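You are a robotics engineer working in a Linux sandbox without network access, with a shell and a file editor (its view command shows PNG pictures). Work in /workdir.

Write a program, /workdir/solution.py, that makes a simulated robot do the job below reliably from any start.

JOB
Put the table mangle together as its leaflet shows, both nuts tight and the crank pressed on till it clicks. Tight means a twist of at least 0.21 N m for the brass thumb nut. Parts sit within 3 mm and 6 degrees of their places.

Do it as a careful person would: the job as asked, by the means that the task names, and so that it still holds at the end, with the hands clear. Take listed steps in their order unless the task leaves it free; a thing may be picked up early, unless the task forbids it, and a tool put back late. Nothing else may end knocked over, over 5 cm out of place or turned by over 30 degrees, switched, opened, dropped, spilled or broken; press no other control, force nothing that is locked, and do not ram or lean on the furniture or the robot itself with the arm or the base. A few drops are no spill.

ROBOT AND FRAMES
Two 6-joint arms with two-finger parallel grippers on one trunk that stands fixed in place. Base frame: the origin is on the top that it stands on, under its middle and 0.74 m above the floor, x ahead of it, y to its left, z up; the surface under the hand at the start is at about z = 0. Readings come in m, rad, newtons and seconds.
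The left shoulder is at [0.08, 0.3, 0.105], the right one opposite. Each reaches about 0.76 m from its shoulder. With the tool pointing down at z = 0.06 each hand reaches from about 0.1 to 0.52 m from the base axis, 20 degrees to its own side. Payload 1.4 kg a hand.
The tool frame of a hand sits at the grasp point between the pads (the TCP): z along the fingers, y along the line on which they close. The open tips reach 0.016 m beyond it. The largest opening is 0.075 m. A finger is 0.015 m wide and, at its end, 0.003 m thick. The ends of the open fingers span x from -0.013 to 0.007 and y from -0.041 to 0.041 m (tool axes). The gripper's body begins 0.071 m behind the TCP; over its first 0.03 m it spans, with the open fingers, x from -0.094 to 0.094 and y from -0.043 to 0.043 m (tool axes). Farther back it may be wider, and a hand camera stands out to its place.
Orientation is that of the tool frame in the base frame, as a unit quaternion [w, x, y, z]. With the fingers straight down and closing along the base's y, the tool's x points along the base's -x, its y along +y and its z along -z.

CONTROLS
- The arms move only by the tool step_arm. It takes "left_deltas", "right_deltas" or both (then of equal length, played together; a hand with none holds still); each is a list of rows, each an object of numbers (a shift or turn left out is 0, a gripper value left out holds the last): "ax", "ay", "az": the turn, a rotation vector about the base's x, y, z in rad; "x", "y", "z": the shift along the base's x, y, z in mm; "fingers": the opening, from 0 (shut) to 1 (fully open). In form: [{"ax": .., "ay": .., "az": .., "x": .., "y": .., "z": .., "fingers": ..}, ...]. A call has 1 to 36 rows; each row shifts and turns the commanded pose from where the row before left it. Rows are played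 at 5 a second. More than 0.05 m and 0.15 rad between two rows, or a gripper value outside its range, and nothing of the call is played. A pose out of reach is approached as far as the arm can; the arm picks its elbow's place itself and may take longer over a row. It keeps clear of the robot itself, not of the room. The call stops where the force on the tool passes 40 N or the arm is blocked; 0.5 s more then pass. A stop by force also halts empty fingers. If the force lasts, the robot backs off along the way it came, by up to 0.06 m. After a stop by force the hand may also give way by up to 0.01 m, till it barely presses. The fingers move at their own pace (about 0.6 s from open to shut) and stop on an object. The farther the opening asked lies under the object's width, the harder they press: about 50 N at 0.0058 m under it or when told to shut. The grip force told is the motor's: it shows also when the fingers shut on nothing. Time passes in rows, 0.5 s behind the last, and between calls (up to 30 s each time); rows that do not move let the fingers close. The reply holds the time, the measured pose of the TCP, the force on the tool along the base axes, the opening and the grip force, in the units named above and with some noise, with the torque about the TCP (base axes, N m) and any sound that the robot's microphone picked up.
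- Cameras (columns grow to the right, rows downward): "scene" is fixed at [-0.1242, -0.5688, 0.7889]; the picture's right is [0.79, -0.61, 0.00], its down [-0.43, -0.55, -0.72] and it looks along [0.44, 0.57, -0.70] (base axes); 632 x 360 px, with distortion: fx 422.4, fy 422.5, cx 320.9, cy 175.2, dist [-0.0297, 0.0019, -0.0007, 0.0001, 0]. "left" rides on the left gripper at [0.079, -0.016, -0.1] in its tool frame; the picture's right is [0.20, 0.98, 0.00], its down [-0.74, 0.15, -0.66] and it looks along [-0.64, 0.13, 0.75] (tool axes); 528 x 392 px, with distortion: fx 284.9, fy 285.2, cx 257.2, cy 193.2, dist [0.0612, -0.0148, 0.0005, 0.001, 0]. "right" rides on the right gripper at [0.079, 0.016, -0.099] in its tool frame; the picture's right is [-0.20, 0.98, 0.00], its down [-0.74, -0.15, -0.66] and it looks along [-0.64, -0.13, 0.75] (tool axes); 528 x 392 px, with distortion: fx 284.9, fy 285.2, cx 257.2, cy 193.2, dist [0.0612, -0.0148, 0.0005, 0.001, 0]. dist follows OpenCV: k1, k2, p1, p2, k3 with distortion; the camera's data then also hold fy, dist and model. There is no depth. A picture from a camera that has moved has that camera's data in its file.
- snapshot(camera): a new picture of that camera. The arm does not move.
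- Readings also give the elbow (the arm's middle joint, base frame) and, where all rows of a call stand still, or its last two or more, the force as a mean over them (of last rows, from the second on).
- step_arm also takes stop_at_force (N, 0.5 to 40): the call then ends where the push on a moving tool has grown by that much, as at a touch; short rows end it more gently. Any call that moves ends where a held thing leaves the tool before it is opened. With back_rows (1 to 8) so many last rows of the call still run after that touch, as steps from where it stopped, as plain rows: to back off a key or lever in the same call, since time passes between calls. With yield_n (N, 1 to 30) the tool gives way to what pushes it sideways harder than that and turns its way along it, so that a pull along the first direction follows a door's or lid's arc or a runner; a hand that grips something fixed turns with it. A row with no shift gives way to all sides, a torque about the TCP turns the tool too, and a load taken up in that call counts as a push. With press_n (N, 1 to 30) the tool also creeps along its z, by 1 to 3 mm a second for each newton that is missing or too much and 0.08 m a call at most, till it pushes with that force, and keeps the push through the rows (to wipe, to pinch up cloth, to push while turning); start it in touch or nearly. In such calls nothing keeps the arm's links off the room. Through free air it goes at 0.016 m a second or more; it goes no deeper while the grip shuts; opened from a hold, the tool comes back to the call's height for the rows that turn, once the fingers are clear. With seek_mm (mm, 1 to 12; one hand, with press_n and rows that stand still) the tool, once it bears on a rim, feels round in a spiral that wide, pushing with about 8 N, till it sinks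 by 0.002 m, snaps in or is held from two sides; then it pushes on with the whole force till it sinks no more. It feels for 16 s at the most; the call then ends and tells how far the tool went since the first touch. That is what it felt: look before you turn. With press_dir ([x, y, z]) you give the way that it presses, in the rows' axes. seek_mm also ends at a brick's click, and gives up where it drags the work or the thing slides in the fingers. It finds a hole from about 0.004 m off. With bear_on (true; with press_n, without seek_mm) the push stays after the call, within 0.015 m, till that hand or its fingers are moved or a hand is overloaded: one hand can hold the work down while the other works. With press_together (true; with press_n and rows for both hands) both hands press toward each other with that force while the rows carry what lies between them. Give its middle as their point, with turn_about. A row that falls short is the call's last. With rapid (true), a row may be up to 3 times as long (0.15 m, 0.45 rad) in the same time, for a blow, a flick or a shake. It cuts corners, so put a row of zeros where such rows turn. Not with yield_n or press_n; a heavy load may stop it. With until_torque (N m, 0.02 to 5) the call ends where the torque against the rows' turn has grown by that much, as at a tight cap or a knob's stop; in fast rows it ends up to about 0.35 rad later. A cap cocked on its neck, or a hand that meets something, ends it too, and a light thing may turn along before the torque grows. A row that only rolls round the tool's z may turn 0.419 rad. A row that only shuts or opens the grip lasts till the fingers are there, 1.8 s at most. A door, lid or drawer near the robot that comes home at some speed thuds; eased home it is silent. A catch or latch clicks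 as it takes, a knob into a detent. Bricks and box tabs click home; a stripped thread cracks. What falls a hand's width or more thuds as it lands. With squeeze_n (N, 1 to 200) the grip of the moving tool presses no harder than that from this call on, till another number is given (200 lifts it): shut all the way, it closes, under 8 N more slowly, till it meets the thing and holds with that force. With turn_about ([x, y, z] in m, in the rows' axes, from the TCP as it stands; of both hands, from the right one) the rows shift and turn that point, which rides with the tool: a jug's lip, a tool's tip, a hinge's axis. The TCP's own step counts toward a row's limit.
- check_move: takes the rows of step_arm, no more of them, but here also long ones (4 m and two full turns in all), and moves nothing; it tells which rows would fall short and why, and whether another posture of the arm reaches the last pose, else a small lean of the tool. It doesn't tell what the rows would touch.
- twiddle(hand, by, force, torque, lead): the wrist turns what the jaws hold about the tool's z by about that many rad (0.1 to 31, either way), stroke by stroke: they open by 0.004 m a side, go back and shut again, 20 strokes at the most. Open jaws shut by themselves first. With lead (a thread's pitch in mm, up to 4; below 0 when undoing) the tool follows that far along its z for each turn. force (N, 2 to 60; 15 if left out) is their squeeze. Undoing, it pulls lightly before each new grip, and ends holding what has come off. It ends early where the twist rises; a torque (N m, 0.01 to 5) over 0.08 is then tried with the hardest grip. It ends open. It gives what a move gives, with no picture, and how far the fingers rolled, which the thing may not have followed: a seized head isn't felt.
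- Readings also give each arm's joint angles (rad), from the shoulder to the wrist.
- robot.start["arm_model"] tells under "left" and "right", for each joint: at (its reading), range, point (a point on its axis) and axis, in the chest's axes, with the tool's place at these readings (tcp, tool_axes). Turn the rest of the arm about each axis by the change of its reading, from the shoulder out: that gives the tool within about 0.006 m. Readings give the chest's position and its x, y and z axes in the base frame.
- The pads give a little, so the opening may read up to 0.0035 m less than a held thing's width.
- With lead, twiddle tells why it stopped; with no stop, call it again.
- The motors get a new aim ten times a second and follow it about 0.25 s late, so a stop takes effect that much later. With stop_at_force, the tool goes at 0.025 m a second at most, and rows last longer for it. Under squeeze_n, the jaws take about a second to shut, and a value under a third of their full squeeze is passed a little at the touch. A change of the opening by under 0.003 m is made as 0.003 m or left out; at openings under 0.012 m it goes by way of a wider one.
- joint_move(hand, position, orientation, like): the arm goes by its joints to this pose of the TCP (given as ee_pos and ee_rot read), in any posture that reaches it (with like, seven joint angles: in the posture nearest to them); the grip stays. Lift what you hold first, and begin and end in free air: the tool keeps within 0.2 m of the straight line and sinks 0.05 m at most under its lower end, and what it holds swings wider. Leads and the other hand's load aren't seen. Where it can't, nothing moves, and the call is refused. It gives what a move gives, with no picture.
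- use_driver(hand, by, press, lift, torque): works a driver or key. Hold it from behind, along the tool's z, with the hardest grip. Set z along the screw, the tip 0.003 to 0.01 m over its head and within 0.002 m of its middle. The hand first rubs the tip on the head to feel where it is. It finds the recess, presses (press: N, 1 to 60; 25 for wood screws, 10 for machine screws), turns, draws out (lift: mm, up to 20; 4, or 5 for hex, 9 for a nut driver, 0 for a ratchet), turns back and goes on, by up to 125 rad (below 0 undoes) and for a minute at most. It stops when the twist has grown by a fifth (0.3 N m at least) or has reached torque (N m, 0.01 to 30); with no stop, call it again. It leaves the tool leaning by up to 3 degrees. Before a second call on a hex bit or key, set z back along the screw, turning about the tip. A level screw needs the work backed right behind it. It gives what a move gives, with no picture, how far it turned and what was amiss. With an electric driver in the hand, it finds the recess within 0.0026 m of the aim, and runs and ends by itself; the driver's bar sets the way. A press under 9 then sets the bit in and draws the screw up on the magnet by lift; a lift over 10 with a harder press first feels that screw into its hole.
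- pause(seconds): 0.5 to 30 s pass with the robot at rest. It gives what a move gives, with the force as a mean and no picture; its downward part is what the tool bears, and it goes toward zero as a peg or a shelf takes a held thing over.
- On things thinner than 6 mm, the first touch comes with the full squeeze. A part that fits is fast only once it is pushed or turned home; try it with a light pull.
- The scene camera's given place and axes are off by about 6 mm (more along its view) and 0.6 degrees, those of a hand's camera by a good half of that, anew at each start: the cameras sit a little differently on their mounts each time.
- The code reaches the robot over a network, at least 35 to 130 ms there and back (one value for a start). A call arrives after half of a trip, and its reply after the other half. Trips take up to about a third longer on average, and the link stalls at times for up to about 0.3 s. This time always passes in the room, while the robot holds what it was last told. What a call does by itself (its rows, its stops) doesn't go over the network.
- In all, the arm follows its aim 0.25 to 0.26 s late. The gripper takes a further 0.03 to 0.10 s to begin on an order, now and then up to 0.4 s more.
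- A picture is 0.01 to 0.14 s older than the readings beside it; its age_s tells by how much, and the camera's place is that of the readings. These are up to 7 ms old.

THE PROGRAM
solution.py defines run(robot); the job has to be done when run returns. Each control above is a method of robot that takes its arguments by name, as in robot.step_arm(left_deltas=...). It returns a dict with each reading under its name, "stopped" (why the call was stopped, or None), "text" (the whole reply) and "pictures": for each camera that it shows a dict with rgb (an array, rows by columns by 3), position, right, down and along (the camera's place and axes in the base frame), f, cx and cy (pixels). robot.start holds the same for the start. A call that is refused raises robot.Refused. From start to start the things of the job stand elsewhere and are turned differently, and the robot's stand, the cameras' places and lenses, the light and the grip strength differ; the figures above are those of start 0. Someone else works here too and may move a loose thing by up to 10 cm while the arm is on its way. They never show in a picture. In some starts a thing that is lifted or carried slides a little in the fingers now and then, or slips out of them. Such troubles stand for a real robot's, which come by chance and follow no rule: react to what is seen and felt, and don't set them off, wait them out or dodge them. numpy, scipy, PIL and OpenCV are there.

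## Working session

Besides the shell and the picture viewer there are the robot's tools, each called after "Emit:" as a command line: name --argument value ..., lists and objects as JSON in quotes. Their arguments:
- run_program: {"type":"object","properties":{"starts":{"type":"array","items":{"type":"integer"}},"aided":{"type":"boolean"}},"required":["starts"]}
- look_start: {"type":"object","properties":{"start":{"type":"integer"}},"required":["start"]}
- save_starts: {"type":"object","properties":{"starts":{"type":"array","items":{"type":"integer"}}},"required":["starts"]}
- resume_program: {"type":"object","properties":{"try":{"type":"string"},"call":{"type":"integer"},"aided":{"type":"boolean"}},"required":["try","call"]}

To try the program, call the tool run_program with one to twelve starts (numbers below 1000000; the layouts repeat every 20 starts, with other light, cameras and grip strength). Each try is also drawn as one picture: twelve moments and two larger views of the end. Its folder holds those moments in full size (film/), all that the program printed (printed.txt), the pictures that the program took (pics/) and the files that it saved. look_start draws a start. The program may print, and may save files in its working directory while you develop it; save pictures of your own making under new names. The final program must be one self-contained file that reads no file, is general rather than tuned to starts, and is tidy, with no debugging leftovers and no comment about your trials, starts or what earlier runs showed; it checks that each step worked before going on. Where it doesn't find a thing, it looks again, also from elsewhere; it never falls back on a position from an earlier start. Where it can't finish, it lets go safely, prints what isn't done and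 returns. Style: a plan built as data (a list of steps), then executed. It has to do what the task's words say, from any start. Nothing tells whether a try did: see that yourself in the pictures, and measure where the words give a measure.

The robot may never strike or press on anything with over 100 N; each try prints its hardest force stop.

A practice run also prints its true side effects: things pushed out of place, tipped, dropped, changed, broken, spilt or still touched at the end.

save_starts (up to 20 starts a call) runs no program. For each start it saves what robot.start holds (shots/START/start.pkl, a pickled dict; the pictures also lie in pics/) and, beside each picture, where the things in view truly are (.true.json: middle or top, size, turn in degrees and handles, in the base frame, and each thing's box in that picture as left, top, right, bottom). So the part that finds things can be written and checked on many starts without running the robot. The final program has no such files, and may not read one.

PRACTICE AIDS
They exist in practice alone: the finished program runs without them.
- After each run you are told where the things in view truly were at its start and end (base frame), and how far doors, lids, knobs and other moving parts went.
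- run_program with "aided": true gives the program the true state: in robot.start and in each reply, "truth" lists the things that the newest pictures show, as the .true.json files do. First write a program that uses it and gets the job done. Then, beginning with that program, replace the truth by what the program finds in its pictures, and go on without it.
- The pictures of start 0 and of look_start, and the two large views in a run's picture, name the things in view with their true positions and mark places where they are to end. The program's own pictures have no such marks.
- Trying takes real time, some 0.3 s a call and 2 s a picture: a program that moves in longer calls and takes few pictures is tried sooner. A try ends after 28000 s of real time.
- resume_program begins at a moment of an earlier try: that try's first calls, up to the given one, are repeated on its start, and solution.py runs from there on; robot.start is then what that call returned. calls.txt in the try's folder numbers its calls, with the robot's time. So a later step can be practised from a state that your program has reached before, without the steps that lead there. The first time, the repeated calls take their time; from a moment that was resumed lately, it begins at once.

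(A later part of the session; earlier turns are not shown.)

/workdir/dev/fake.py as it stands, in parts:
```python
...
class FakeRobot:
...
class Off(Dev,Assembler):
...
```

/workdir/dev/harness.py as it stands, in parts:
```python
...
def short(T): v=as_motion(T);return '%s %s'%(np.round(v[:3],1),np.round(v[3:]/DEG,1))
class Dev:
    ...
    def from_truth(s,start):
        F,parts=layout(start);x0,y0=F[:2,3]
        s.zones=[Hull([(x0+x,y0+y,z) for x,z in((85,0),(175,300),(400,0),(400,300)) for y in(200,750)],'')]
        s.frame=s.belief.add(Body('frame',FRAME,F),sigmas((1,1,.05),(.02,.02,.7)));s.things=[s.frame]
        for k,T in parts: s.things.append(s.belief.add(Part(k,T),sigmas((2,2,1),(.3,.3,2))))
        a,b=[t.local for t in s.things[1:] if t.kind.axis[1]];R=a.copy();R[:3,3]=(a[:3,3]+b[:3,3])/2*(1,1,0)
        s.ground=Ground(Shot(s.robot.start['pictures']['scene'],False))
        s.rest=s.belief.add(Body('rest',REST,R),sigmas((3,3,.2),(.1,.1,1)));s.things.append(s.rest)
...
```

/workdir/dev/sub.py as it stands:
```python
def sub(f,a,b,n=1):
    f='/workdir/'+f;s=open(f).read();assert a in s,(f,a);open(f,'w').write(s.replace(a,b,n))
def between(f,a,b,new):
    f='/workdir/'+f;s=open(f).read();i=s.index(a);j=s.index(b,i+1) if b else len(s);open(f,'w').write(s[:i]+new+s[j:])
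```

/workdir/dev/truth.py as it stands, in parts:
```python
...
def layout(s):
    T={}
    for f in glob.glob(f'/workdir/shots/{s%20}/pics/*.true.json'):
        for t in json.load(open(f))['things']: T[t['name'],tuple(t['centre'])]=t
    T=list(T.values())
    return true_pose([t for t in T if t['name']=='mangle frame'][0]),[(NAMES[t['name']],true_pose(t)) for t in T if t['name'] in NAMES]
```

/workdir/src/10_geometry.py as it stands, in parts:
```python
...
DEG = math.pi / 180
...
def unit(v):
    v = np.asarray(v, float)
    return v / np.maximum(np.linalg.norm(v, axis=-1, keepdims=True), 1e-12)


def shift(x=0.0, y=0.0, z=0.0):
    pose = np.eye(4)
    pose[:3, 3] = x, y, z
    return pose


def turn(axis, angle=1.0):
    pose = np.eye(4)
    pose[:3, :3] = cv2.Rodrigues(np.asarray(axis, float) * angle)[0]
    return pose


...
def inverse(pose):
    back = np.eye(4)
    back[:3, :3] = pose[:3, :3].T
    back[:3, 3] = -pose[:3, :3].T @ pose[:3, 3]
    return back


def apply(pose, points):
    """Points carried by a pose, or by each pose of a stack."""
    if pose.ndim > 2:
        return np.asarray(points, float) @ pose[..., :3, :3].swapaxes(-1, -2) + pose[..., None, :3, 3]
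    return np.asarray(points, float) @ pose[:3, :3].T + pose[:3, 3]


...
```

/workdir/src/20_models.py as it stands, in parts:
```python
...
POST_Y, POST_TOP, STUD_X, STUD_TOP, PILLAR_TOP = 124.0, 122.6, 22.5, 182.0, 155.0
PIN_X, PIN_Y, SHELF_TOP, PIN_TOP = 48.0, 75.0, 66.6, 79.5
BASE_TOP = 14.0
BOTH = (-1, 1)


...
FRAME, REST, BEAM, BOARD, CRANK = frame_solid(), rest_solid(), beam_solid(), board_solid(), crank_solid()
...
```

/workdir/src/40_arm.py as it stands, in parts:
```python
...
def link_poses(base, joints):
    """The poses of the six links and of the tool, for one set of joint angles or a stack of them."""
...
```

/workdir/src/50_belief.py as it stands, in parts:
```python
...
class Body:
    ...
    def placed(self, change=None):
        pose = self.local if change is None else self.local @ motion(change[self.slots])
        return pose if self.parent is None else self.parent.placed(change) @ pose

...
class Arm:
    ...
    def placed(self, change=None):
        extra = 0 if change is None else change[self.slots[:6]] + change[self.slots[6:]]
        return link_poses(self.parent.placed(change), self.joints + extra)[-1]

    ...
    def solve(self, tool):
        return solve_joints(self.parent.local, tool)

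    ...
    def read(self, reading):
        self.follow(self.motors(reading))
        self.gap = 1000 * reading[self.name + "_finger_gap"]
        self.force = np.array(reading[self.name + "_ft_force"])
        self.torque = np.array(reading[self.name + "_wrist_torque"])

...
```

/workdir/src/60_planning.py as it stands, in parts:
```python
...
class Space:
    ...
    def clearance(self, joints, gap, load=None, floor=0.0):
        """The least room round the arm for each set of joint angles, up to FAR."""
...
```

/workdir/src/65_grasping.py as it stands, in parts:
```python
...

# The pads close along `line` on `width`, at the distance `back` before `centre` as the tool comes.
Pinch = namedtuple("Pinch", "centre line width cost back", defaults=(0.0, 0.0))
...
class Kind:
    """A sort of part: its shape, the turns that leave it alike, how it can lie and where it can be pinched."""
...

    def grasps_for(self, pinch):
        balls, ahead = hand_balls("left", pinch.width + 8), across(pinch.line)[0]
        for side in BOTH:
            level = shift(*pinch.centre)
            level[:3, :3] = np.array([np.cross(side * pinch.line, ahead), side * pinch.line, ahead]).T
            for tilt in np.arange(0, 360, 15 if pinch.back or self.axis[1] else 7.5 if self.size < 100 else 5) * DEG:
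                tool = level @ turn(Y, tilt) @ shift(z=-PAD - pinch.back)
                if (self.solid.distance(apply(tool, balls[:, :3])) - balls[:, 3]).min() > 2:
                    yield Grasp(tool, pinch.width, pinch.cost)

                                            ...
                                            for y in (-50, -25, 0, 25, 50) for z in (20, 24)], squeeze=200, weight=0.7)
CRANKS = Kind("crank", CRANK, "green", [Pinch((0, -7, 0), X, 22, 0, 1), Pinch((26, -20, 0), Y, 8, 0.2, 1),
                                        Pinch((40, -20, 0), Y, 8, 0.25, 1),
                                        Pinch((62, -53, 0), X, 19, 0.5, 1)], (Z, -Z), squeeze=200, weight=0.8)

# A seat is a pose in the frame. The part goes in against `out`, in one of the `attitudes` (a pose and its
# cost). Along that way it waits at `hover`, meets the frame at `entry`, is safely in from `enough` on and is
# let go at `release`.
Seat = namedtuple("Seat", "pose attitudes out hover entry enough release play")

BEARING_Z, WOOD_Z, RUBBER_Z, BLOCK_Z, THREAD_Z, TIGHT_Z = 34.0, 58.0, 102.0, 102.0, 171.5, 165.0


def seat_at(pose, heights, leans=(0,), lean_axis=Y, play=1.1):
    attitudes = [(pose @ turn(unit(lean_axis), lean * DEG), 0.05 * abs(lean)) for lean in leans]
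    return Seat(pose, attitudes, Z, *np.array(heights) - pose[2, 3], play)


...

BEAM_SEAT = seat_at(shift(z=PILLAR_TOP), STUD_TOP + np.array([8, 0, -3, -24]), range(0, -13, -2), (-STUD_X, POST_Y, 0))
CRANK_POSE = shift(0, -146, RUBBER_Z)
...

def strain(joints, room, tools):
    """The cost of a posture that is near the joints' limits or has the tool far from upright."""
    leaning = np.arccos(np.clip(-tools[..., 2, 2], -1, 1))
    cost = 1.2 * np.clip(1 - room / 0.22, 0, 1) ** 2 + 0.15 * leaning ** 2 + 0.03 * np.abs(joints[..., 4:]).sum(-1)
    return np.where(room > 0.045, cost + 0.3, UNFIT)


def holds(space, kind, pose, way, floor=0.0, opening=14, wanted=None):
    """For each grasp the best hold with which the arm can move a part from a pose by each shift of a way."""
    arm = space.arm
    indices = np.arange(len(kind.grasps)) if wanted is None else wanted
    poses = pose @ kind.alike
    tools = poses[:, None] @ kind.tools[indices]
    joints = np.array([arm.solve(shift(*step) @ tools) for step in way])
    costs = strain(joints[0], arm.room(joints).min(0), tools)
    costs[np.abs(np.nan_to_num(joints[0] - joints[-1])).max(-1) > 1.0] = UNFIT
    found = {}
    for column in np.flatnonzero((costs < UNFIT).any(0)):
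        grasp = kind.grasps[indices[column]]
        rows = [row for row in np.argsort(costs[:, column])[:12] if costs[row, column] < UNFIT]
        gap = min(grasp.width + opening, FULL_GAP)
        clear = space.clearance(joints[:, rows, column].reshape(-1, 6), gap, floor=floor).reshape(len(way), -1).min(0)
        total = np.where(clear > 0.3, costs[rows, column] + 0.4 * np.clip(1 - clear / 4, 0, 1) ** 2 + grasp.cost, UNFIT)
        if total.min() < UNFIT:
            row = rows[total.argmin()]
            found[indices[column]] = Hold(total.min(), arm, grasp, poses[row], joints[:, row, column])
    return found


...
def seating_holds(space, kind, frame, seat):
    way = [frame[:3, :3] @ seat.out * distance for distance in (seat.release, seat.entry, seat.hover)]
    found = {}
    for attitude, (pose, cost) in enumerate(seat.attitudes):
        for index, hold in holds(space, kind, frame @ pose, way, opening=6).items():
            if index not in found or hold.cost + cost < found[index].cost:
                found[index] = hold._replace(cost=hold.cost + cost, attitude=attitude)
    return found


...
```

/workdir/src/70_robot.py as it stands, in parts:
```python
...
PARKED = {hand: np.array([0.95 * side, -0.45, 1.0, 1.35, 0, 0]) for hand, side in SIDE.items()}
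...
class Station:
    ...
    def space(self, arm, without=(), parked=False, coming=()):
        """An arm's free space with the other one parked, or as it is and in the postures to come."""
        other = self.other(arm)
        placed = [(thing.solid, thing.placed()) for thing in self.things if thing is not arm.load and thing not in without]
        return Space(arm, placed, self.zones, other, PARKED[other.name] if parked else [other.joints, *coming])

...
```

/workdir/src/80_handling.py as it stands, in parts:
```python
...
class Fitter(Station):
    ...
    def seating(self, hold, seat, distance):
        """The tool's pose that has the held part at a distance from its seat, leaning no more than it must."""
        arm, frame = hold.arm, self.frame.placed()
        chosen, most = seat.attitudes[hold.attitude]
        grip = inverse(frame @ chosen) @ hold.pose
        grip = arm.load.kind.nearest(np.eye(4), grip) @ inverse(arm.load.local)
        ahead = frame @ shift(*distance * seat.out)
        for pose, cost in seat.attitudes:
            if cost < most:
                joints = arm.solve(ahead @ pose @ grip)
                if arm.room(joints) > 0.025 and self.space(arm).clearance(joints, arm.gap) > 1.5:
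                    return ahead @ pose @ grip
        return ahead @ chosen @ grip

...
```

```bash
cd /workdir; cat dev/lib.py dev/fake.py dev/feas.py dev/truth.py dev/sub.py dev/mk.sh dev/sf.py; ls shots shots/0 shots/0/pics; grep -n " k1[3-9] \| k2[0-9] " runs/017_start2/log.txt | cut -c1-150
```

```text
import sys,pickle,time,json,glob
for _f in sorted(glob.glob('/workdir/src/[0-9]*.py')): exec(compile(open(_f).read(),_f,'exec'))
np.set_printoptions(precision=2,suppress=True,linewidth=170)
def canvas(shot,sc=1,gamma=.75): return cv2.resize((255*np.clip(shot.rgb[::-1,::-1,::-1]/255,0,1)**gamma).astype(np.uint8),None,fx=sc,fy=sc,interpolation=cv2.INTER_CUBIC)
def draw(shot,items,sc=2,crop=None,gamma=.75):
    im=canvas(shot,sc,gamma)
    for e in items:
        if not len(e.points): continue
        pl,pk=edge_profiles(shot,e,5);t,w=pick_peaks(pl,pk,np.zeros(len(pl)),1.5)
        for u,tt,ww in zip(shot.size-1-e.pixels,t,w):
            c=(255,0,255) if ww>.3 and abs(tt)<.8 else ((0,255,255) if ww>.3 else (255,255,0))
            q=np.round((u+.5)*sc-.5).astype(int);im[max(q[1],0):q[1]+1+(sc>1.6),max(q[0],0):q[0]+1+(sc>1.6)]=c
    if crop is not None: im=im[int(crop[1]*sc):int(crop[3]*sc),int(crop[0]*sc):int(crop[2]*sc)]
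    return im
def tile(ims,cols,out='/workdir/v/a.png'):
    ims=list(ims);h=max(i.shape[0] for i in ims); w=max(i.shape[1] for i in ims)
    ims=[cv2.copyMakeBorder(i,0,h-i.shape[0],0,w-i.shape[1],0) for i in ims]
    while len(ims)%cols: ims.append(np.zeros_like(ims[0]))
    cv2.imwrite(out,np.vstack([np.hstack(ims[i:i+cols]) for i in range(0,len(ims),cols)]))
def cov(*s): return np.diag(np.square(s))
def scatter(x,y,col,label='',size=400):
    im=np.full((size,size,3),255,np.uint8);x=np.asarray(x,float);y=np.asarray(y,float);f=lambda v,a:(v-a.min())/(np.ptp(a)+1e-9)*(size-40)+25
    for t in np.linspace(0,1,7):
        u,v=x.min()+t*np.ptp(x),y.min()+t*np.ptp(y);cv2.putText(im,'%.3g'%u,(int(f(u,x))-10,size-4),0,.35,0);cv2.putText(im,'%.3g'%v,(0,size-int(f(v,y))),0,.35,0)
    for u,v,c in zip(x,y,col): cv2.circle(im,(int(f(u,x)),size-int(f(v,y))),2,tuple(map(int,c)),-1)
    cv2.putText(im,label,(40,12),0,.45,0);return im
exec(open('/workdir/dev/lib.py').read());import os;os.chdir('/tmp');exec(open('/workdir/dev/harness.py').read());os.chdir('/workdir')
class FakeRobot:
    Refused=RuntimeError;n=0;clock=0
    def __init__(s,start): s.start=pickle.load(open(f'/workdir/shots/{start%20}/start.pkl','rb'))
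class Off(Dev,Assembler):
    def travel(s,arm,joints,*a,**k): arm.link=joints-arm.offsets
def offline(start):
    j=Off(FakeRobot(start));j.from_truth(start)
    for a in j.arms.values(): a.link=PARKED[a.name].copy()
    return j
exec(open('/workdir/dev/fake.py').read())
STEPS=[('bR',BEARINGS,bearing_seat(-1)),('bL',BEARINGS,bearing_seat(1)),('wood',WOOD_ROLLERS,roller_seat(WOOD_Z)),('rub',RUBBER_ROLLERS,roller_seat(RUBBER_Z)),('pR',BLOCKS,block_seat(-1)),('pL',BLOCKS,block_seat(1)),
 ('sR',SPRINGS,spring_seat(-1)),('sL',SPRINGS,spring_seat(1)),('beam',BEAMS,BEAM_SEAT),('nR',NUTS,nut_seat(-1)),('nL',NUTS,nut_seat(1)),('fF',BOARDS,board_seat(-1)),('fB',BOARDS,board_seat(1)),('crank',CRANKS,CRANK_SEAT)]
only=sys.argv[2].split(',') if len(sys.argv)>2 else None
for s in eval(sys.argv[1]):
    j=offline(s)
    if s>=20:
        for a in j.arms.values(): a.error[:6]=np.random.default_rng(s+len(a.name)*1000).normal(size=6)*OFFSET_SIGMA
    for name,kind,seat in STEPS:
        parts=[t for t in j.things if getattr(t,'kind',None) is kind and t.seat is None]
        if not parts: continue
        part=parts[0];t=time.time()
        if not only or name in only:
          try:
            j.plan_moves(part,seat);rel=as_motion(inverse(j.frame.placed()@seat.pose)@kind.nearest(j.last_place.pose,j.frame.placed()@seat.pose))[4]/DEG
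            rel=rel if kind is not CRANKS else 15*j.last_place.attitude
            print('%2d %-5s %.1fs'%(s,name,time.time()-t),j.last_plan,'att %.0f'%rel,flush=True)
          except Trouble as e: print('%2d %-5s NO'%(s,name),flush=True)
        part.local=j.frame.placed()@seat.pose;part.seat=seat
NAMES={'bronze bearing':BEARINGS,'pressure block':BLOCKS,'coil spring':SPRINGS,'brass thumb nut':NUTS,'wooden roller':WOOD_ROLLERS,'rubber roller':RUBBER_ROLLERS,'top beam':BEAMS,'feed board':BOARDS,'mangle crank':CRANKS}
def true_pose(t):
    x,y,z=np.array(t['centre'])*1e3;a=t['yaw']*DEG;n=t['name'];z0=t['foot_top_z'][0]*1e3
    if n=='wooden roller': return shift(x,y,z)@turn(Z,a)
    if n=='rubber roller': return shift(x,y,z)@turn(Z,a)@shift(0,11,0)
    if n=='mangle crank': return shift(x,y,z)@turn(Z,a+DEG)@shift(-31,38,0)
    if n=='feed board': return shift(x,y,z0)@turn(Z,a-90*DEG)
    return shift(x,y,z0)@turn(Z,a+90*DEG)
def layout(s):
    T={}
    for f in glob.glob(f'/workdir/shots/{s%20}/pics/*.true.json'):
        for t in json.load(open(f))['things']: T[t['name'],tuple(t['centre'])]=t
    T=list(T.values())
    return true_pose([t for t in T if t['name']=='mangle frame'][0]),[(NAMES[t['name']],true_pose(t)) for t in T if t['name'] in NAMES]
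def sub(f,a,b,n=1):
    f='/workdir/'+f;s=open(f).read();assert a in s,(f,a);open(f,'w').write(s.replace(a,b,n))
def between(f,a,b,new):
    f='/workdir/'+f;s=open(f).read();i=s.index(a);j=s.index(b,i+1) if b else len(s);open(f,'w').write(s[:i]+new+s[j:])
#!/bin/bash
# mk.sh experiment.py : build solution.py from the modules + harness + experiment
cd /workdir; cat src/[0-8]*.py dev/harness.py "$@" > solution.py; python3 -m py_compile solution.py
# sf.py run cols scale half n_name ... : show fits, cropped round the body
exec(open('/workdir/dev/lib.py').read())
def sol(k): return globals()[k] if isinstance(k,str) else fingers_solid(round(k,1))
def load(run,key):
    d=pickle.load(open(f'{run}/fits/{key}.pkl','rb'));shot=Shot(pickle.load(open(f'{run}/fits/{key.split("_")[0]}.pic','rb')))
    return d,shot,sol(d['solid']),[(sol(k),T) for k,T in d['others']]
if __name__=='__main__':
  run=glob.glob('/workdir/runs/'+sys.argv[1]+'*')[0];cols,sc,half=int(sys.argv[2]),float(sys.argv[3]),int(sys.argv[4]);ims=[]
  for key in sys.argv[5:]:
    plain=key.endswith('-');key=key.rstrip('-')
    key=key if '_' in key else [f.split('/')[-1][:-4] for f in sorted(glob.glob(f'{run}/fits/{key}_*.pkl'),key=lambda f:'frame' in f)][0]
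    d,shot,so,others=load(run,key);e=visible_edges(shot,so,d['pose'],others,3000)
    c=np.clip(shot.size-shot.project(apply(d['pose'],so.corners.mean(0))),half,shot.size-half) if half else None
    im=draw(shot,[] if plain else [e],sc,None if c is None else (*(c-half),*(c+half)))
    cv2.putText(im,'%s %.2f'%(key,d['sup']),(3,14),0,.5,(255,255,255));ims.append(im)
  tile(ims,cols)
shots:
0
1
10
11
12
13
14
15
16
17
18
19
2
3
4
5
6
7
8
9

shots/0:
pics
start.pkl

shots/0/pics:
000_left.json
000_left.png
000_left.true.json
000_right.json
000_right.png
000_right.true.json
000_scene.json
000_scene.png
000_scene.true.json
855:  #631 t976 k13 z 166.6 sq 12/13 gap 27.4 twist [-0.04  0.12  0.11  0.11] right off [ 1.2 -0.3  1.3] [0.3 0.2 0.5] F [-1.5 -4.8  0.5] gap 27.2 W 0
865:  #641 t993 k14 z 166.1 sq 12/9 gap 27.0 twist [0.01 0.14 0.13 0.04] right off [ 1.2 -0.6  1.4] [0.3 0.1 0.2] F [2.1 1.  1.3] gap 26.8 W 0.00
875:  #651 t1010 k15 z 165.6 sq 12/12 gap 27.4 twist [-0.04  0.08  0.07  0.09] right off [ 1.3 -0.6  0.9] [0.3 0.5 0.4] F [-2.2 -4.1  0.2] gap 27.2 W 
883:  #659 t1024 k16 z 165.1 sq 12/9 gap 27.0 twist [0.01 0.15 0.12 0.11] right off [ 2.1 -0.5  1.2] [0.1 0.4 0.3] F [-0.9 -4.6  0.6] gap 27.2 W 0.00
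897:  #672 t1043 k17 z 165.0 sq 12/12 gap 27.4 twist [-0.09  0.25  0.17  0.14  0.06  0.2   0.17  0.05  0.11] right off [ 1.9 -0.4  1.2] [ 0.4 -0.2  0.
910:  #685 t1061 k18 z 165.0 sq 12/12 gap 27.2 twist [-0.05  0.19  0.13  0.17  0.07  0.24  0.13  0.12  0.12] right off [ 1.9 -0.4  1.3] [0.2 0.1 0.5] 
925:  #700 t1082 k19 z 164.9 sq 20/17 gap 27.2 twist [-0.06  0.11  0.13  0.15  0.21  0.36  0.19  0.2  -0.04] right off [ 1.7 -0.4  1.8] [0.2 0.3 0.1] 
1058:  #829 t1315 k13 z 165.5 sq 12/10 gap 27.2 twist [0.01 0.08 0.08 0.09] left off [0.3 1.  0.3] [ 1.1 -0.1  0.6] F [-5.7 -1.2  0.2] gap 27.2 W 0.00
1066:  #837 t1331 k14 z 165.3 sq 12/9 gap 27.0 twist [-0.    0.11  0.17  0.07] left off [0.2 1.2 0.6] [ 1.1 -0.1  0.4] F [-3.9 -0.4 -0.4] gap 26.8 W 0
1075:  #846 t1346 k15 z 164.7 sq 12/12 gap 27.4 twist [-0.07  0.11  0.16  0.18] left off [ 0.  -1.   0.7] [0.9 0.3 0.4] F [-4.4 -0.7  0.2] gap 27.2 W 
1091:  #861 t1367 k16 z 164.5 sq 12/12 gap 27.4 twist [-0.01  0.19  0.13  0.15  0.14  0.19  0.19  0.13  0.02] left off [-0.6 -2.   2.3] [ 0.1 -0.1  0.
1104:  #874 t1386 k17 z 164.4 sq 12/12 gap 27.4 twist [0.04 0.21 0.15 0.09 0.14 0.26 0.09 0.18 0.13] left off [-0.3 -1.9  0.4] [0.8 0.1 0.5] F [-4.6 -
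1118:  #888 t1405 k18 z 164.4 sq 20/16 gap 27.2 twist [-0.05  0.1   0.25  0.19  0.17  0.35  0.16  0.16  0.17] left off [ 0.  -1.4  1.1] [ 0.6 -0.1  0.
1133:  #903 t1425 k19 z 164.3 sq 30/31 gap 26.8 twist [ 0.05  0.09  0.28 -0.01  0.34  0.13  0.2   0.52  0.13] left off [-0.7 -0.7  1.8] [ 0.7 -0.1  1.
1147:  #917 t1444 k20 z 164.4 sq 200/52 gap 26.2 twist [0.08 0.51 0.04 0.39 0.46 0.32 0.44 0.23 0.56] left off [-0.7  0.5  1.6] [1.1 0.4 1.5] F [-7.1 
```

```bash
cd /workdir; export OMP_NUM_THREADS=1; python3 -c "
import cv2,glob,numpy as np
ims=[cv2.imread(glob.glob('shots/%d/pics/*scene.png'%s)[0]) for s in (0,3,6,10,12,15)]
ims=[cv2.resize(i,(632,360)) for i in ims]
cv2.imwrite('v/a.png',np.vstack([np.hstack(ims[k:k+2]) for k in (0,2,4)]))"
```

```text
(no output)
```

View /workdir/v/a.png

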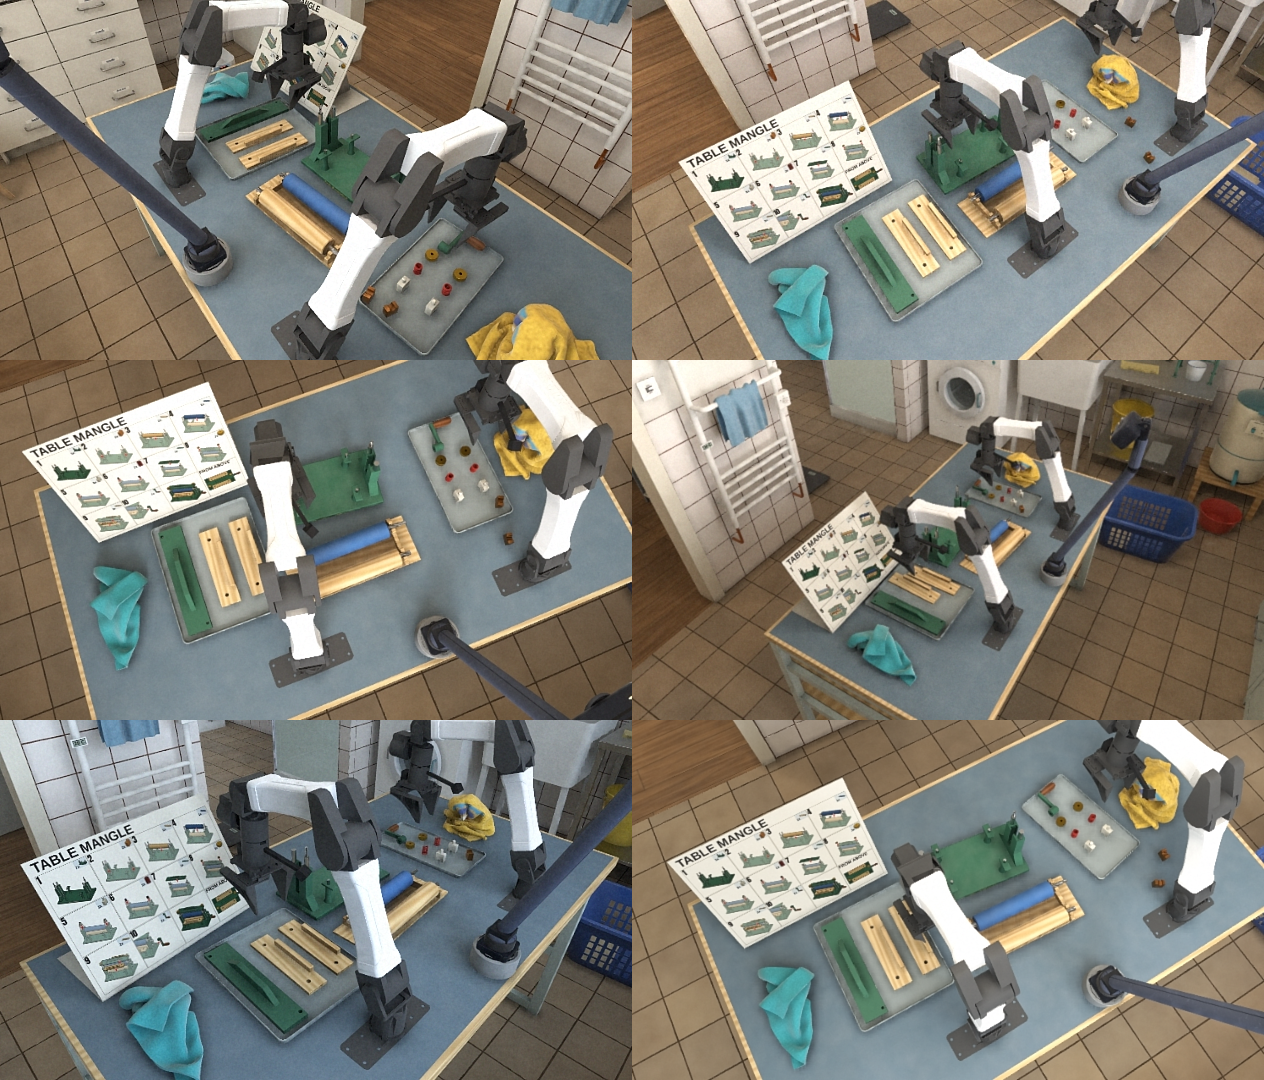

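```bash
cd /workdir; export OMP_NUM_THREADS=1; cat > /tmp/e.py <<'E'
exec(open('/workdir/dev/sub.py').read())
between('src/65_grasping.py','CRANKS = Kind(','\n\n# A seat','CRANKS = Kind("crank", CRANK, "green", [Pinch(HANDLE, X, 19, 0, 1)], (Z, -Z), squeeze=200, weight=0.8)')
sub('src/20_models.py','BASE_TOP = 14.0\n','BASE_TOP = 14.0\nHANDLE = np.array([62.0, -53, 0])\n')
between('src/65_grasping.py','# A seat is a pose','\n\nBEARING_Z','''# A seat is a pose in the frame. The part goes in against `out`, in one of the `attitudes`. Along that way it
# waits at `hover`, meets the frame at `entry`, is safely in from `enough` on and is let go at `release`.
Seat = namedtuple("Seat", "pose attitudes out hover entry enough release play")
# A way of holding a part as it goes in, and the shifts that the hand has to make once it is in.
Attitude = namedtuple("Attitude", "pose cost onward", defaults=((),))''')
sub('src/65_grasping.py','attitudes = [(pose @ turn(unit(lean_axis), lean * DEG), 0.05 * abs(lean)) for lean in leans]','attitudes = [Attitude(pose @ turn(unit(lean_axis), lean * DEG), 0.05 * abs(lean)) for lean in leans]')
between('src/65_grasping.py','BEAM_SEAT = ','\n\n\ndef strain','''def crank_seat():
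    """The crank goes on with its arm about level, and is then let down by its handle till it hangs."""
    hanging, attitudes = shift(0, -146, RUBBER_Z) @ turn(Y, math.pi / 2), []
    for angle in np.array([-105, -90, -75, -60, 60, 75, 90, 105]) * DEG:
        arc = [apply(hanging @ turn(Y, part * angle), HANDLE) for part in np.linspace(1, 0, 5)]
        attitudes.append(Attitude(hanging @ turn(Y, angle), 0.3 * abs(abs(angle) - math.pi / 2), arc[1:] - arc[0]))
    return Seat(hanging, attitudes, -Y, 30, 16, 8, 2, 0.8)


BEAM_SEAT = seat_at(shift(z=PILLAR_TOP), STUD_TOP + np.array([8, 0, -3, -24]), range(0, -13, -2), (-STUD_X, POST_Y, 0))
CRANK_SEAT = crank_seat()''')
sub('src/65_grasping.py','''    way = [frame[:3, :3] @ seat.out * distance for distance in (seat.release, seat.entry, seat.hover)]
    found = {}
    for attitude, (pose, cost) in enumerate(seat.attitudes):
        for index, hold in holds(space, kind, frame @ pose, way, opening=6).items():''','''    found = {}
    for attitude, (pose, cost, onward) in enumerate(seat.attitudes):
        way = [seat.release * seat.out, *onward, seat.entry * seat.out, seat.hover * seat.out]
        for index, hold in holds(space, kind, frame @ pose, way @ frame[:3, :3].T, opening=6).items():''')
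sub('src/80_handling.py','chosen, most = seat.attitudes[hold.attitude]','chosen, most, onward = seat.attitudes[hold.attitude]')
sub('src/80_handling.py','''        for pose, cost in seat.attitudes:
            if cost < most:''','''        for pose, cost, _ in seat.attitudes:
            if cost < most and not len(onward):''')
sub('dev/feas.py','15*j.last_place.attitude','j.last_place.attitude')
E
python3 /tmp/e.py; python3 dev/feas.py 'range(20)' crank
python3 - <<'E'
exec(open('/workdir/dev/fake.py').read())
for s in range(20):
    j=Off(FakeRobot(s));j.from_truth(s);o=[]
    for a in j.arms.values():
        sp=j.space(a);q=a.joints+np.outer(np.linspace(0,1,5),[0,-.25,0,-.3,0,0])
        o+=[np.round(a.placed()[:3,3]),np.round(sp.clearance(q,75))]
    print(s,np.round(j.frame.local[:2,3]),*o)
E
```

```text
 0 crank 0.5s 1.5 RR [(507, -264, 15)] w19 pick 0/0.22 seat 33/0.42 att 0
 1 crank 0.7s 1.6 RR [(251, -8, 16)] w19 pick 0/0.17 seat 33/0.40 att 0
 2 crank 0.1s 1.4 R [] w19 pick 30/0.09 seat 30/0.17 att 1
 4 crank 0.6s 1.5 RR [(493, -360, 15)] w19 pick 0/0.28 seat 30/0.20 att 1
 5 crank 0.2s 1.1 R [] w19 pick 30/0.13 seat 30/0.23 att 1
 6 crank 0.1s 0.9 R [] w19 pick 30/0.18 seat 30/0.29 att 1
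 7 crank 0.1s 1.1 R [] w19 pick 30/0.19 seat 33/0.14 att 0
 8 crank 0.2s 0.9 R [] w19 pick 30/0.35 seat 30/0.26 att 1
 9 crank 0.4s 1.5 RR [(265, -604, 10)] w19 pick 0/0.25 seat 33/0.41 att 0
10 crank 0.4s 1.6 RR [(97, 12, 10)] w19 pick 0/0.18 seat 33/0.45 att 0
11 crank 0.2s 0.9 R [] w19 pick 30/0.25 seat 33/0.50 att 0
12 crank 0.6s 1.7 RR [(135, -2, 10)] w19 pick 15/0.16 seat 33/0.51 att 0
13 crank 0.7s 1.5 RR [(252, -35, 16)] w19 pick 0/0.25 seat 33/0.49 att 0
14 crank 0.2s 0.9 R [] w19 pick 30/0.21 seat 30/0.22 att 1
15 crank NO
16 crank 0.1s 1.7 R [] w19 pick 30/0.05 seat 33/0.30 att 0
17 crank 0.1s 1.4 R [] w19 pick 30/0.09 seat 33/0.50 att 0
18 crank 0.4s 1.5 RR [(440, -223, 10)] w19 pick 0/0.30 seat 33/0.45 att 0
19 crank 0.2s 1.1 R [] w19 pick 30/0.12 seat 30/0.22 att 1
0 [441.  12.] [397. 296. 117.] [40. 40. 40. 40. 40.] [ 397. -297.  122.] [40. 40. 40. 40. 40.]
1 [453. -21.] [398. 297. 112.] [40. 40. 40. 40. 40.] [ 399. -297.  121.] [40. 40. 40. 40. 40.]
2 [434.   7.] [398. 297. 118.] [40. 40. 40. 40. 40.] [ 397. -297.  122.] [40. 40. 40. 40. 40.]
3 [402. 251.] [396. 296. 116.] [12. 20. 27. 32. 40.] [ 397. -296.  122.] [40. 40. 40. 40. 40.]
4 [390. -33.] [398. 296. 112.] [ 4. 20. 31. 38. 40.] [ 398. -297.  122.] [40. 40. 40. 40. 40.]
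5 [446. 106.] [397. 298. 109.] [ 2.  5. 11. 23. 39.] [ 396. -297.  127.] [40. 40. 40. 40. 40.]
6 [454. 116.] [387. 221. 132.] [15. 12. 11.  5. 22.] [ 398. -297.  122.] [40. 40. 40. 40. 40.]
7 [444. 204.] [387. 221. 128.] [35. 40. 40. 40. 40.] [ 395. -297.  123.] [40. 40. 40. 40. 40.]
8 [391. 123.] [298. 243. 122.] [ 7. 26. 26. 20. 19.] [ 397. -297.  122.] [40. 40. 40. 40. 40.]
9 [452.  24.] [397. 296. 126.] [40. 40. 40. 40. 40.] [ 396. -297.  127.] [40. 40. 40. 40. 40.]
10 [445.  26.] [397. 297. 117.] [40. 40. 40. 40. 40.] [ 397. -296.  122.] [40. 40. 40. 40. 40.]
11 [445. 110.] [396. 297. 135.] [ 4.  9. 17. 29. 40.] [ 396. -297.  122.] [40. 40. 40. 40. 40.]
12 [450.  30.] [395. 297. 118.] [40. 40. 40. 40. 40.] [ 396. -297.  123.] [40. 40. 40. 40. 40.]
13 [450. -48.] [396. 297. 117.] [40. 40. 40. 40. 40.] [ 397. -296.  122.] [40. 40. 40. 40. 40.]
14 [433. 121.] [387. 221. 130.] [ 4.  5.  3. 15. 38.] [ 397. -296.  122.] [40. 40. 40. 40. 40.]
15 [450. 120.] [305. 297. 120.] [37. 33. 40. 40. 40.] [ 397. -296.  122.] [40. 40. 40. 40. 40.]
16 [453.  54.] [398. 296. 110.] [40. 40. 40. 40. 40.] [ 397. -297.  122.] [40. 40. 40. 40. 40.]
17 [453. -23.] [398. 296. 119.] [40. 40. 40. 40. 40.] [ 398. -297.  122.] [40. 40. 40. 40. 40.]
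18 [392. -15.] [396. 297. 124.] [10. 26. 39. 40. 40.] [ 397. -297.  128.] [40. 40. 40. 40. 40.]
19 [452.  24.] [399. 296. 111.] [40. 40. 40. 40. 40.] [ 397. -297.  122.] [40. 40. 40. 40. 40.]
```

```bash
cd /workdir; export OMP_NUM_THREADS=1; cat > /tmp/e.py <<'E'
exec(open('/workdir/dev/sub.py').read())
between('src/65_grasping.py','CRANKS = Kind(','\n\n# A seat','''CRANKS = Kind("crank", CRANK, "green", [Pinch(HANDLE, X, 19, 0, 1, True), Pinch((0, -7, 0), X, 22, 0.1, 1),
                                        Pinch((32, -20, 0), Y, 8, 0.1, 1)], (Z, -Z), squeeze=200, weight=0.8)''')
between('src/65_grasping.py','# The pads close along','Hold = ','''# The pads close along `line` on `width`, at the distance `back` before `centre` as the tool comes. In a pinch
# that `swivels` the part can turn between the pads.
Pinch = namedtuple("Pinch", "centre line width cost back swivels", defaults=(0.0, 0.0, False))
Grasp = namedtuple("Grasp", "tool width cost swivels")
''')
sub('src/65_grasping.py','yield Grasp(tool, pinch.width, pinch.cost)','yield Grasp(tool, pinch.width, pinch.cost, pinch.swivels)')
sub('src/65_grasping.py','15 if pinch.back or self.axis[1] else 7.5 if self.size < 100 else 5)','self.tilt_step(pinch))')
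sub('src/65_grasping.py','''    def grasps_for(self''','''    def tilt_step(self, pinch):
        return 5 if pinch.swivels else 15 if pinch.back or self.axis[1] else 7.5 if self.size < 100 else 5

    def grasps_for(self''')
sub('src/65_grasping.py','''        for index, hold in holds(space, kind, frame @ pose, way @ frame[:3, :3].T, opening=6).items():''','''        wanted = np.flatnonzero([grasp.swivels or not len(onward) for grasp in kind.grasps])
        for index, hold in holds(space, kind, frame @ pose, way @ frame[:3, :3].T, opening=6, wanted=wanted).items():''')
E
python3 /tmp/e.py; python3 dev/feas.py 'range(30)' crank; python3 - <<'E'
exec(open('/workdir/dev/fake.py').read())
for s in range(20):
    F,P=layout(s);print(s,[short(inverse(F)@T) for k,T in P if k is CRANKS],[short(T) for k,T in P if k is CRANKS])
E
```

```text
 0 crank 1.5s 1.5 RR [(302, -96, 16)] w19 pick 10/0.22 seat 25/0.43 att 0
 1 crank 1.0s 1.5 RR [(142, -162, 10)] w19 pick 15/0.19 seat 25/0.42 att 0
 2 crank 0.4s 1.1 R [] w19 pick 20/0.12 seat 25/0.45 att 0
 4 crank 1.7s 1.4 RR [(253, -184, 16)] w19 pick 0/0.21 seat 25/0.23 att 1
 5 crank 0.4s 1.0 R [] w19 pick 20/0.14 seat 25/0.22 att 0
 6 crank 0.3s 0.9 R [] w19 pick 30/0.18 seat 30/0.29 att 1
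 7 crank 0.3s 1.0 R [] w19 pick 35/0.23 seat 38/0.28 att 0
 8 crank 0.5s 0.8 R [] w19 pick 25/0.38 seat 25/0.21 att 1
 9 crank 0.6s 1.5 RR [(137, -522, 10)] w19 pick 5/0.23 seat 25/0.42 att 0
10 crank 1.8s 1.6 RR [(97, 12, 10)] w19 pick 5/0.20 seat 33/0.45 att 0
11 crank 0.4s 0.9 R [] w19 pick 20/0.27 seat 25/0.25 att 0
12 crank 0.9s 1.6 RR [(212, -412, 10)] w19 pick 10/0.16 seat 25/0.38 att 0
13 crank 1.0s 1.5 RR [(298, -172, 16)] w19 pick 5/0.22 seat 25/0.50 att 0
14 crank 0.4s 0.8 R [] w19 pick 25/0.21 seat 25/0.20 att 1
15 crank 1.2s 1.7 RR [(212, 118, 16)] w8 pick 15/0.47 seat 30/0.34 att 1
16 crank 0.3s 1.3 R [] w19 pick 20/0.09 seat 25/0.32 att 0
17 crank 0.3s 1.0 R [] w19 pick 20/0.13 seat 25/0.46 att 0
18 crank 0.6s 1.5 RR [(77, -552, 10)] w19 pick 0/0.23 seat 25/0.48 att 0
19 crank 0.4s 0.9 R [] w19 pick 20/0.16 seat 25/0.29 att 0
20 crank 0.3s 1.5 R [] w19 pick 20/0.06 seat 25/0.49 att 0
21 crank 1.6s 1.5 RR [(74, -165, 10)] w19 pick 10/0.21 seat 25/0.39 att 0
22 crank 0.4s 0.9 R [] w19 pick 25/0.17 seat 25/0.22 att 1
24 crank 0.4s 1.6 R [] w19 pick 20/0.05 seat 25/0.57 att 0
25 crank 0.4s 1.5 R [] w19 pick 30/0.06 seat 33/0.50 att 0
26 crank 0.4s 0.9 R [] w19 pick 30/0.19 seat 30/0.30 att 1
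27 crank 0.3s 1.0 R [] w19 pick 35/0.24 seat 38/0.26 att 0
28 crank 0.4s 0.9 R [] w19 pick 30/0.28 seat 30/0.19 att 1
29 crank 0.3s 1.4 R [] w19 pick 20/0.07 seat 25/0.45 att 0
0 ['[ -19.  -287.1   15. ] [0. 0. 5.]'] ['[ 437.  -275.7   15. ] [0. 0. 8.]']
1 ['[  -4. -331.   15.] [0. 0. 0.]'] ['[ 449. -352.   15.] [0. 0. 0.]']
2 ['[  32.4 -268.4   15. ] [ 0.  0. -3.]'] ['[ 461.7 -261.9   15. ] [ 0.  0. -4.]']
3 [] []
4 ['[  41.  -317.8   15. ] [0. 0. 4.]'] ['[ 414.3 -352.5   15. ] [0. 0. 1.]']
5 ['[  17.2 -313.8   15. ] [ 0.  0. -2.]'] ['[ 468.7 -207.5   15. ] [ 0.  0. -1.]']
6 ['[  28.3 -316.8   15. ] [0. 0. 6.]'] ['[ 449. -202.   15.] [0. 0. 0.]']
7 ['[  -8.6 -294.    15. ] [ 0.  0. -2.]'] ['[461.1 -89.7  15. ] [0. 0. 3.]']
8 ['[ -13.9 -328.7   15. ] [ 0.  0. -5.]'] ['[ 394.3 -205.9   15. ] [ 0.  0. -2.]']
9 ['[ -40.6 -323.6   15. ] [0. 0. 1.]'] ['[ 428.4 -301.3   15. ] [0. 0. 4.]']
10 ['[  -7.4 -327.9   15. ] [ 0.  0. -2.]'] ['[ 449. -302.   15.] [0. 0. 0.]']
11 ['[ -10.9 -303.3   15. ] [ 0.  0. -6.]'] ['[ 450.  -193.4   15. ] [ 0.  0. -3.]']
12 ['[  16.  -305.9   15. ] [0. 0. 3.]'] ['[ 460.7 -276.1   15. ] [0. 0. 2.]']
13 ['[  13.  -286.5   15. ] [0. 0. 7.]'] ['[ 428. -334.   15.] [0. 0. 0.]']
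14 ['[  22.3 -309.9   15. ] [ 0.  0. -2.]'] ['[ 460.7 -188.5   15. ] [ 0.  0. -1.]']
15 ['[  54.8 -275.7   15. ] [ 0.  0. 19.]'] ['[ 470.8 -160.3   15. ] [ 0.  0. 12.]']
16 ['[ -54.9 -275.7   15. ] [0. 0. 0.]'] ['[ 437.  -226.7   15. ] [0. 0. 8.]']
17 ['[  22.  -275.6   15. ] [ 0.  0. -2.]'] ['[ 450.9 -299.5   15. ] [ 0.  0. -7.]']
18 ['[  -5.  -344.2   15. ] [ 0.  0. -3.]'] ['[ 405. -359.   15.] [0. 0. 0.]']
19 ['[  26.3 -318.5   15. ] [ 0.  0. -1.]'] ['[ 444.9 -295.5   15. ] [ 0.  0. -7.]']
```

```bash
cd /workdir; awk '/REL in/{p=1} p&&/sup|REL/{print} /CHECKPOINT/{p=0}' runs/017_start2/log.txt | grep -v " frame " | cut -c1-130 | head -70; grep -h "frame sup" runs/017_start2/log.txt | awk '{print $5}' | sort -n | awk '{a[NR]=$1} END{print NR,a[int(NR*.05)],a[int(NR*.25)],a[int(NR*.5)],a[int(NR*.9)]}'
```

```text
  REL in bearing [  -0.4 -124.2  113.2] [  0.1   0.1 179.8]
    #77 l bearing sup 0.76 n 25 fit [ 0.1 -0.4  1.8] [0.7 0.8 0.8] d 315
  REL bR bearing [  -0.1 -124.    35.5] [   0.7   -0.4 -179.7]
  REL in bearing [  0.3 124.5 114.8] [  0.6  -0.4 179.9]
    #133 r bearing sup 0.78 n 29 fit [-0.1 -0.5  0.9] [-0.3 -0.2 -0.3] d 258
  REL bL bearing [  0.  124.   35.2] [  0.2  -0.1 179.9]
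  REL in wooden roller [-0.6 -0.8 60.3] [  0.  149.8  -0. ]
    #177 l wooden roller sup 0.77 n 98 fit [-0.5  1.3 -0.8] [-0.5 -0.   0. ] d 247
    #178 r wooden roller sup 0.88 n 118 fit [-1.5  1.1  0.4] [ 0.1  0.  -0.1] d 363
  REL wood wooden roller [ 0.1  0.5 58.7] [ -0.2 149.8   0.7]
  REL in rubber roller [  0.2  -1.1 103. ] [  0.1 150.   -0.2]
    #217 l rubber roller sup 0.56 n 98 fit [-0.1  0.1  1.1] [-0.3 -0.   0. ] d 210
    #218 r rubber roller sup 0.64 n 153 fit [-1.9  0.5  1. ] [ 0.4 -0.  -0. ] d 354
  REL rub rubber roller [  0.5  -0.5 102.1] [ -0. 150.  -0.]
  REL in pressure block [   0.2 -124.   111.1] [   0.1   -0.1 -179.9]
    #253 r pressure block sup 0.72 n 57 fit [ 0.5  0.1 -0.7] [ 0.2 -1.9  0.5] d 190
    #254 l pressure block sup 0.72 n 96 fit [-0.1  1.5  0.4] [-1.2 -0.2 -0.5] d 282
  REL pR pressure block [  -0.4 -124.   101.8] [  -1.7    0.5 -179.9]
  REL in pressure block [ -0.3 124.3 111.5] [  -0.3   -0.6 -180. ]
    #313 l pressure block sup 0.77 n 43 fit [-0.5 -0.3 -2.8] [-0.2 -0.1 -0.9] d 194
    #314 r pressure block sup 0.74 n 94 fit [ 0.3 -0.6  1.1] [-1.4  1.3 -0.3] d 286
  REL pL pressure block [ -0.5 124.3 101. ] [ -1.2  -1.1 179.4]
  REL in spring [   1.4 -123.2  135.3] [ 0.5 -1.2 15. ]
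    #348 r spring sup 0.80 n 104 fit [-1.2  0.8 -0.3] [-1.   2.1  0. ] d 180
    #349 l spring sup 0.46 n 100 fit [-2.2 -5.4 -2.4] [1.  1.6 0. ] d 283
  REL sR spring [   0.4 -123.5  126.6] [-0.5  1.6 15. ]
  REL in spring [  0.5 124.6 129.9] [  0.1  -0.3 165. ]
    #398 l spring sup 0.61 n 77 fit [6.5 1.3 0.8] [-0.   1.5  0. ] d 173
    #399 r spring sup 0.71 n 61 fit [-4.  -5.1 -3. ] [2.6 0.7 0.1] d 283
  REL sL spring [ -0.6 124.  121.7] [ -1.6   1.4 165. ]
  REL in top beam [ -0.   -1.8 180. ] [ -0.7   0.8 179.8]
    #436 l top beam sup 0.69 n 282 fit [ 0.4 -0.7 -0.5] [ 0.  -0.3  0.3] d 156
    #437 r top beam sup 0.78 n 310 fit [ 0.  -1.7  0.4] [-0.1  0.8  0.1] d 281
  REL beam top beam [ -0.3   0.8 155. ] [   0.2    0.  -179.7]
  REL in nut [  21.5 -124.4  176.4] [  -0.2   -0.1 -150.1]
    #470 r nut sup 0.72 n 120 fit [ 0.  -0.3 -0.6] [-1.2 -2.1  0. ] d 158
    #471 l nut sup 0.79 n 133 fit [0.6 1.3 0.3] [ 0.5 -0.5 -0. ] d 280
  REL nR nut [  22.2 -124.   171.4] [  -2.     0.2 -150.1]
  REL in nut [-22.7 123.7 174.9] [  -0.2   -0.3 -135.1]
    #504 r nut sup 0.72 n 131 fit [ 2.  -0.3  0.7] [-1.1 -1.2  0. ] d 148
    #505 l nut sup 0.81 n 113 fit [ 1.4  1.5 -4.7] [-0.7 -1.7 -0. ] d 238
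  REL nL nut [-22.5 124.4 171. ] [  -1.9    0.3 -135.1]
  REL in feed board [-52.4   0.3  71.3] [ -0.2  -0.  180. ]
    #955 l feed board sup 0.96 n 180 fit [ 0.4 -0.1 -0.9] [0.3 1.9 0.1] d 181
    #956 r feed board sup 0.65 n 293 fit [-1.3 -0.6  0.7] [-0.2 -1.4 -0.3] d 283
  REL fF feed board [-52.5   0.1  66.6] [   1.5   -0.1 -180. ]
  REL in feed board [51.   1.9 73.5] [0.3 3.8 0.1]
    #1012 r feed board sup 0.52 n 148 fit [-0.7 -0.5 -1.1] [ 0.1 -0.6 -0.2] d 169
    #1013 l feed board sup 0.82 n 319 fit [-0.1 -1.  -0.2] [ 0.  -0.7  0.2] d 361
  REL fB feed board [51.4 -0.6 65.6] [ 0.1 -0.8 -0.1]
227 0.34 0.56 0.62 0.71
```

```bash
cd /workdir; export OMP_NUM_THREADS=1; python3 - <<'E'
exec(open('/workdir/dev/fake.py').read())
for s in range(20):
    j=Off(FakeRobot(s));j.from_truth(s);o=[];j.zones=[];a=j.arms['left'];sp=j.space(a)
    q0=a.joints;up=a.solve(shift(z=40)@a.placed())
    for way in ([q0+[0,-.25,0,-.3,0,0]],[up,up+[0,-.25,0,-.3,0,0]],[q0+[0,-.2,-.1,0,0,0],q0+[0,-.45,-.1,-.1,0,0]]):
        p=np.array([q0,*way,PARKED['left']]);q=np.vstack([np.linspace(u,v,12) for u,v in zip(p,p[1:])]);c=sp.clearance(q,75);o+=['%.0f'%c.min()]
    print(s,'%.0f'%c[0],o,np.round(q0,2),np.round(up,2))
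print(link_poses(a.parent.local,PARKED['left'])[-1])
E
```

```text
0 40 ['40', '40', '40'] [-0.01  0.44  1.32  1.39  0.01 -0.01] [-0.01  0.46  1.13  1.57  0.01 -0.01]
1 40 ['40', '40', '40'] [-0.01  0.44  1.34  1.37  0.01 -0.01] [-0.01  0.46  1.15  1.54  0.01 -0.01]
2 40 ['40', '40', '40'] [-0.01  0.44  1.32  1.4   0.   -0.01] [-0.01  0.47  1.12  1.57  0.   -0.01]
3 12 ['12', '12', '12'] [-0.01  0.44  1.32  1.4   0.01 -0.01] [-0.01  0.46  1.13  1.57  0.01 -0.01]
4 40 ['40', '40', '40'] [-0.01  0.44  1.34  1.37  0.01 -0.01] [-0.01  0.46  1.15  1.54  0.01 -0.01]
5 2 ['2', '2', '2'] [-0.    0.43  1.36  1.36  0.   -0.01] [-0.    0.45  1.17  1.52  0.   -0.01]
6 15 ['6', '15', '15'] [-0.21  0.44  1.26  1.46  0.   -0.21] [-0.21  0.48  1.05  1.64  0.   -0.21]
7 35 ['35', '35', '35'] [-0.21  0.44  1.28  1.44  0.01 -0.21] [-0.21  0.47  1.07  1.62  0.01 -0.21]
8 7 ['7', '7', '7'] [-0.2   0.07  1.77  1.31  0.   -0.2 ] [-0.2   0.07  1.6   1.47  0.   -0.2 ]
9 40 ['40', '40', '40'] [-0.01  0.45  1.28  1.44  0.01 -0.01] [-0.01  0.48  1.07  1.61  0.01 -0.01]
10 40 ['40', '40', '40'] [-0.01  0.44  1.32  1.4   0.   -0.01] [-0.01  0.46  1.12  1.57  0.   -0.01]
11 4 ['4', '4', '4'] [-0.01  0.45  1.24  1.47  0.   -0.01] [-0.01  0.49  1.01  1.66  0.   -0.01]
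12 40 ['40', '40', '40'] [-0.01  0.44  1.32  1.4   0.   -0.01] [-0.01  0.46  1.12  1.57  0.   -0.01]
13 40 ['40', '40', '40'] [-0.01  0.44  1.32  1.4   0.   -0.01] [-0.01  0.46  1.13  1.57  0.   -0.01]
14 4 ['2', '4', '4'] [-0.21  0.44  1.27  1.45  0.   -0.21] [-0.21  0.47  1.06  1.62  0.   -0.21]
15 37 ['33', '37', '37'] [-0.01  0.07  1.77  1.31  0.   -0.01] [-0.01  0.08  1.61  1.47  0.   -0.01]
16 40 ['40', '40', '40'] [-0.01  0.44  1.35  1.37  0.   -0.01] [-0.01  0.46  1.16  1.53  0.   -0.01]
17 40 ['40', '40', '40'] [-0.01  0.44  1.31  1.4   0.01 -0.01] [-0.01  0.47  1.11  1.57  0.01 -0.01]
18 40 ['40', '40', '40'] [-0.01  0.44  1.29  1.43  0.   -0.01] [-0.01  0.47  1.08  1.6   0.   -0.01]
19 40 ['40', '40', '40'] [-0.01  0.44  1.34  1.37  0.   -0.01] [-0.01  0.46  1.15  1.54  0.   -0.01]
[[ -0.19  -0.81   0.55 173.63]
 [ -0.26   0.58   0.77 458.89]
 [ -0.95   0.    -0.32 463.59]
 [  0.     0.     0.     1.  ]]
```

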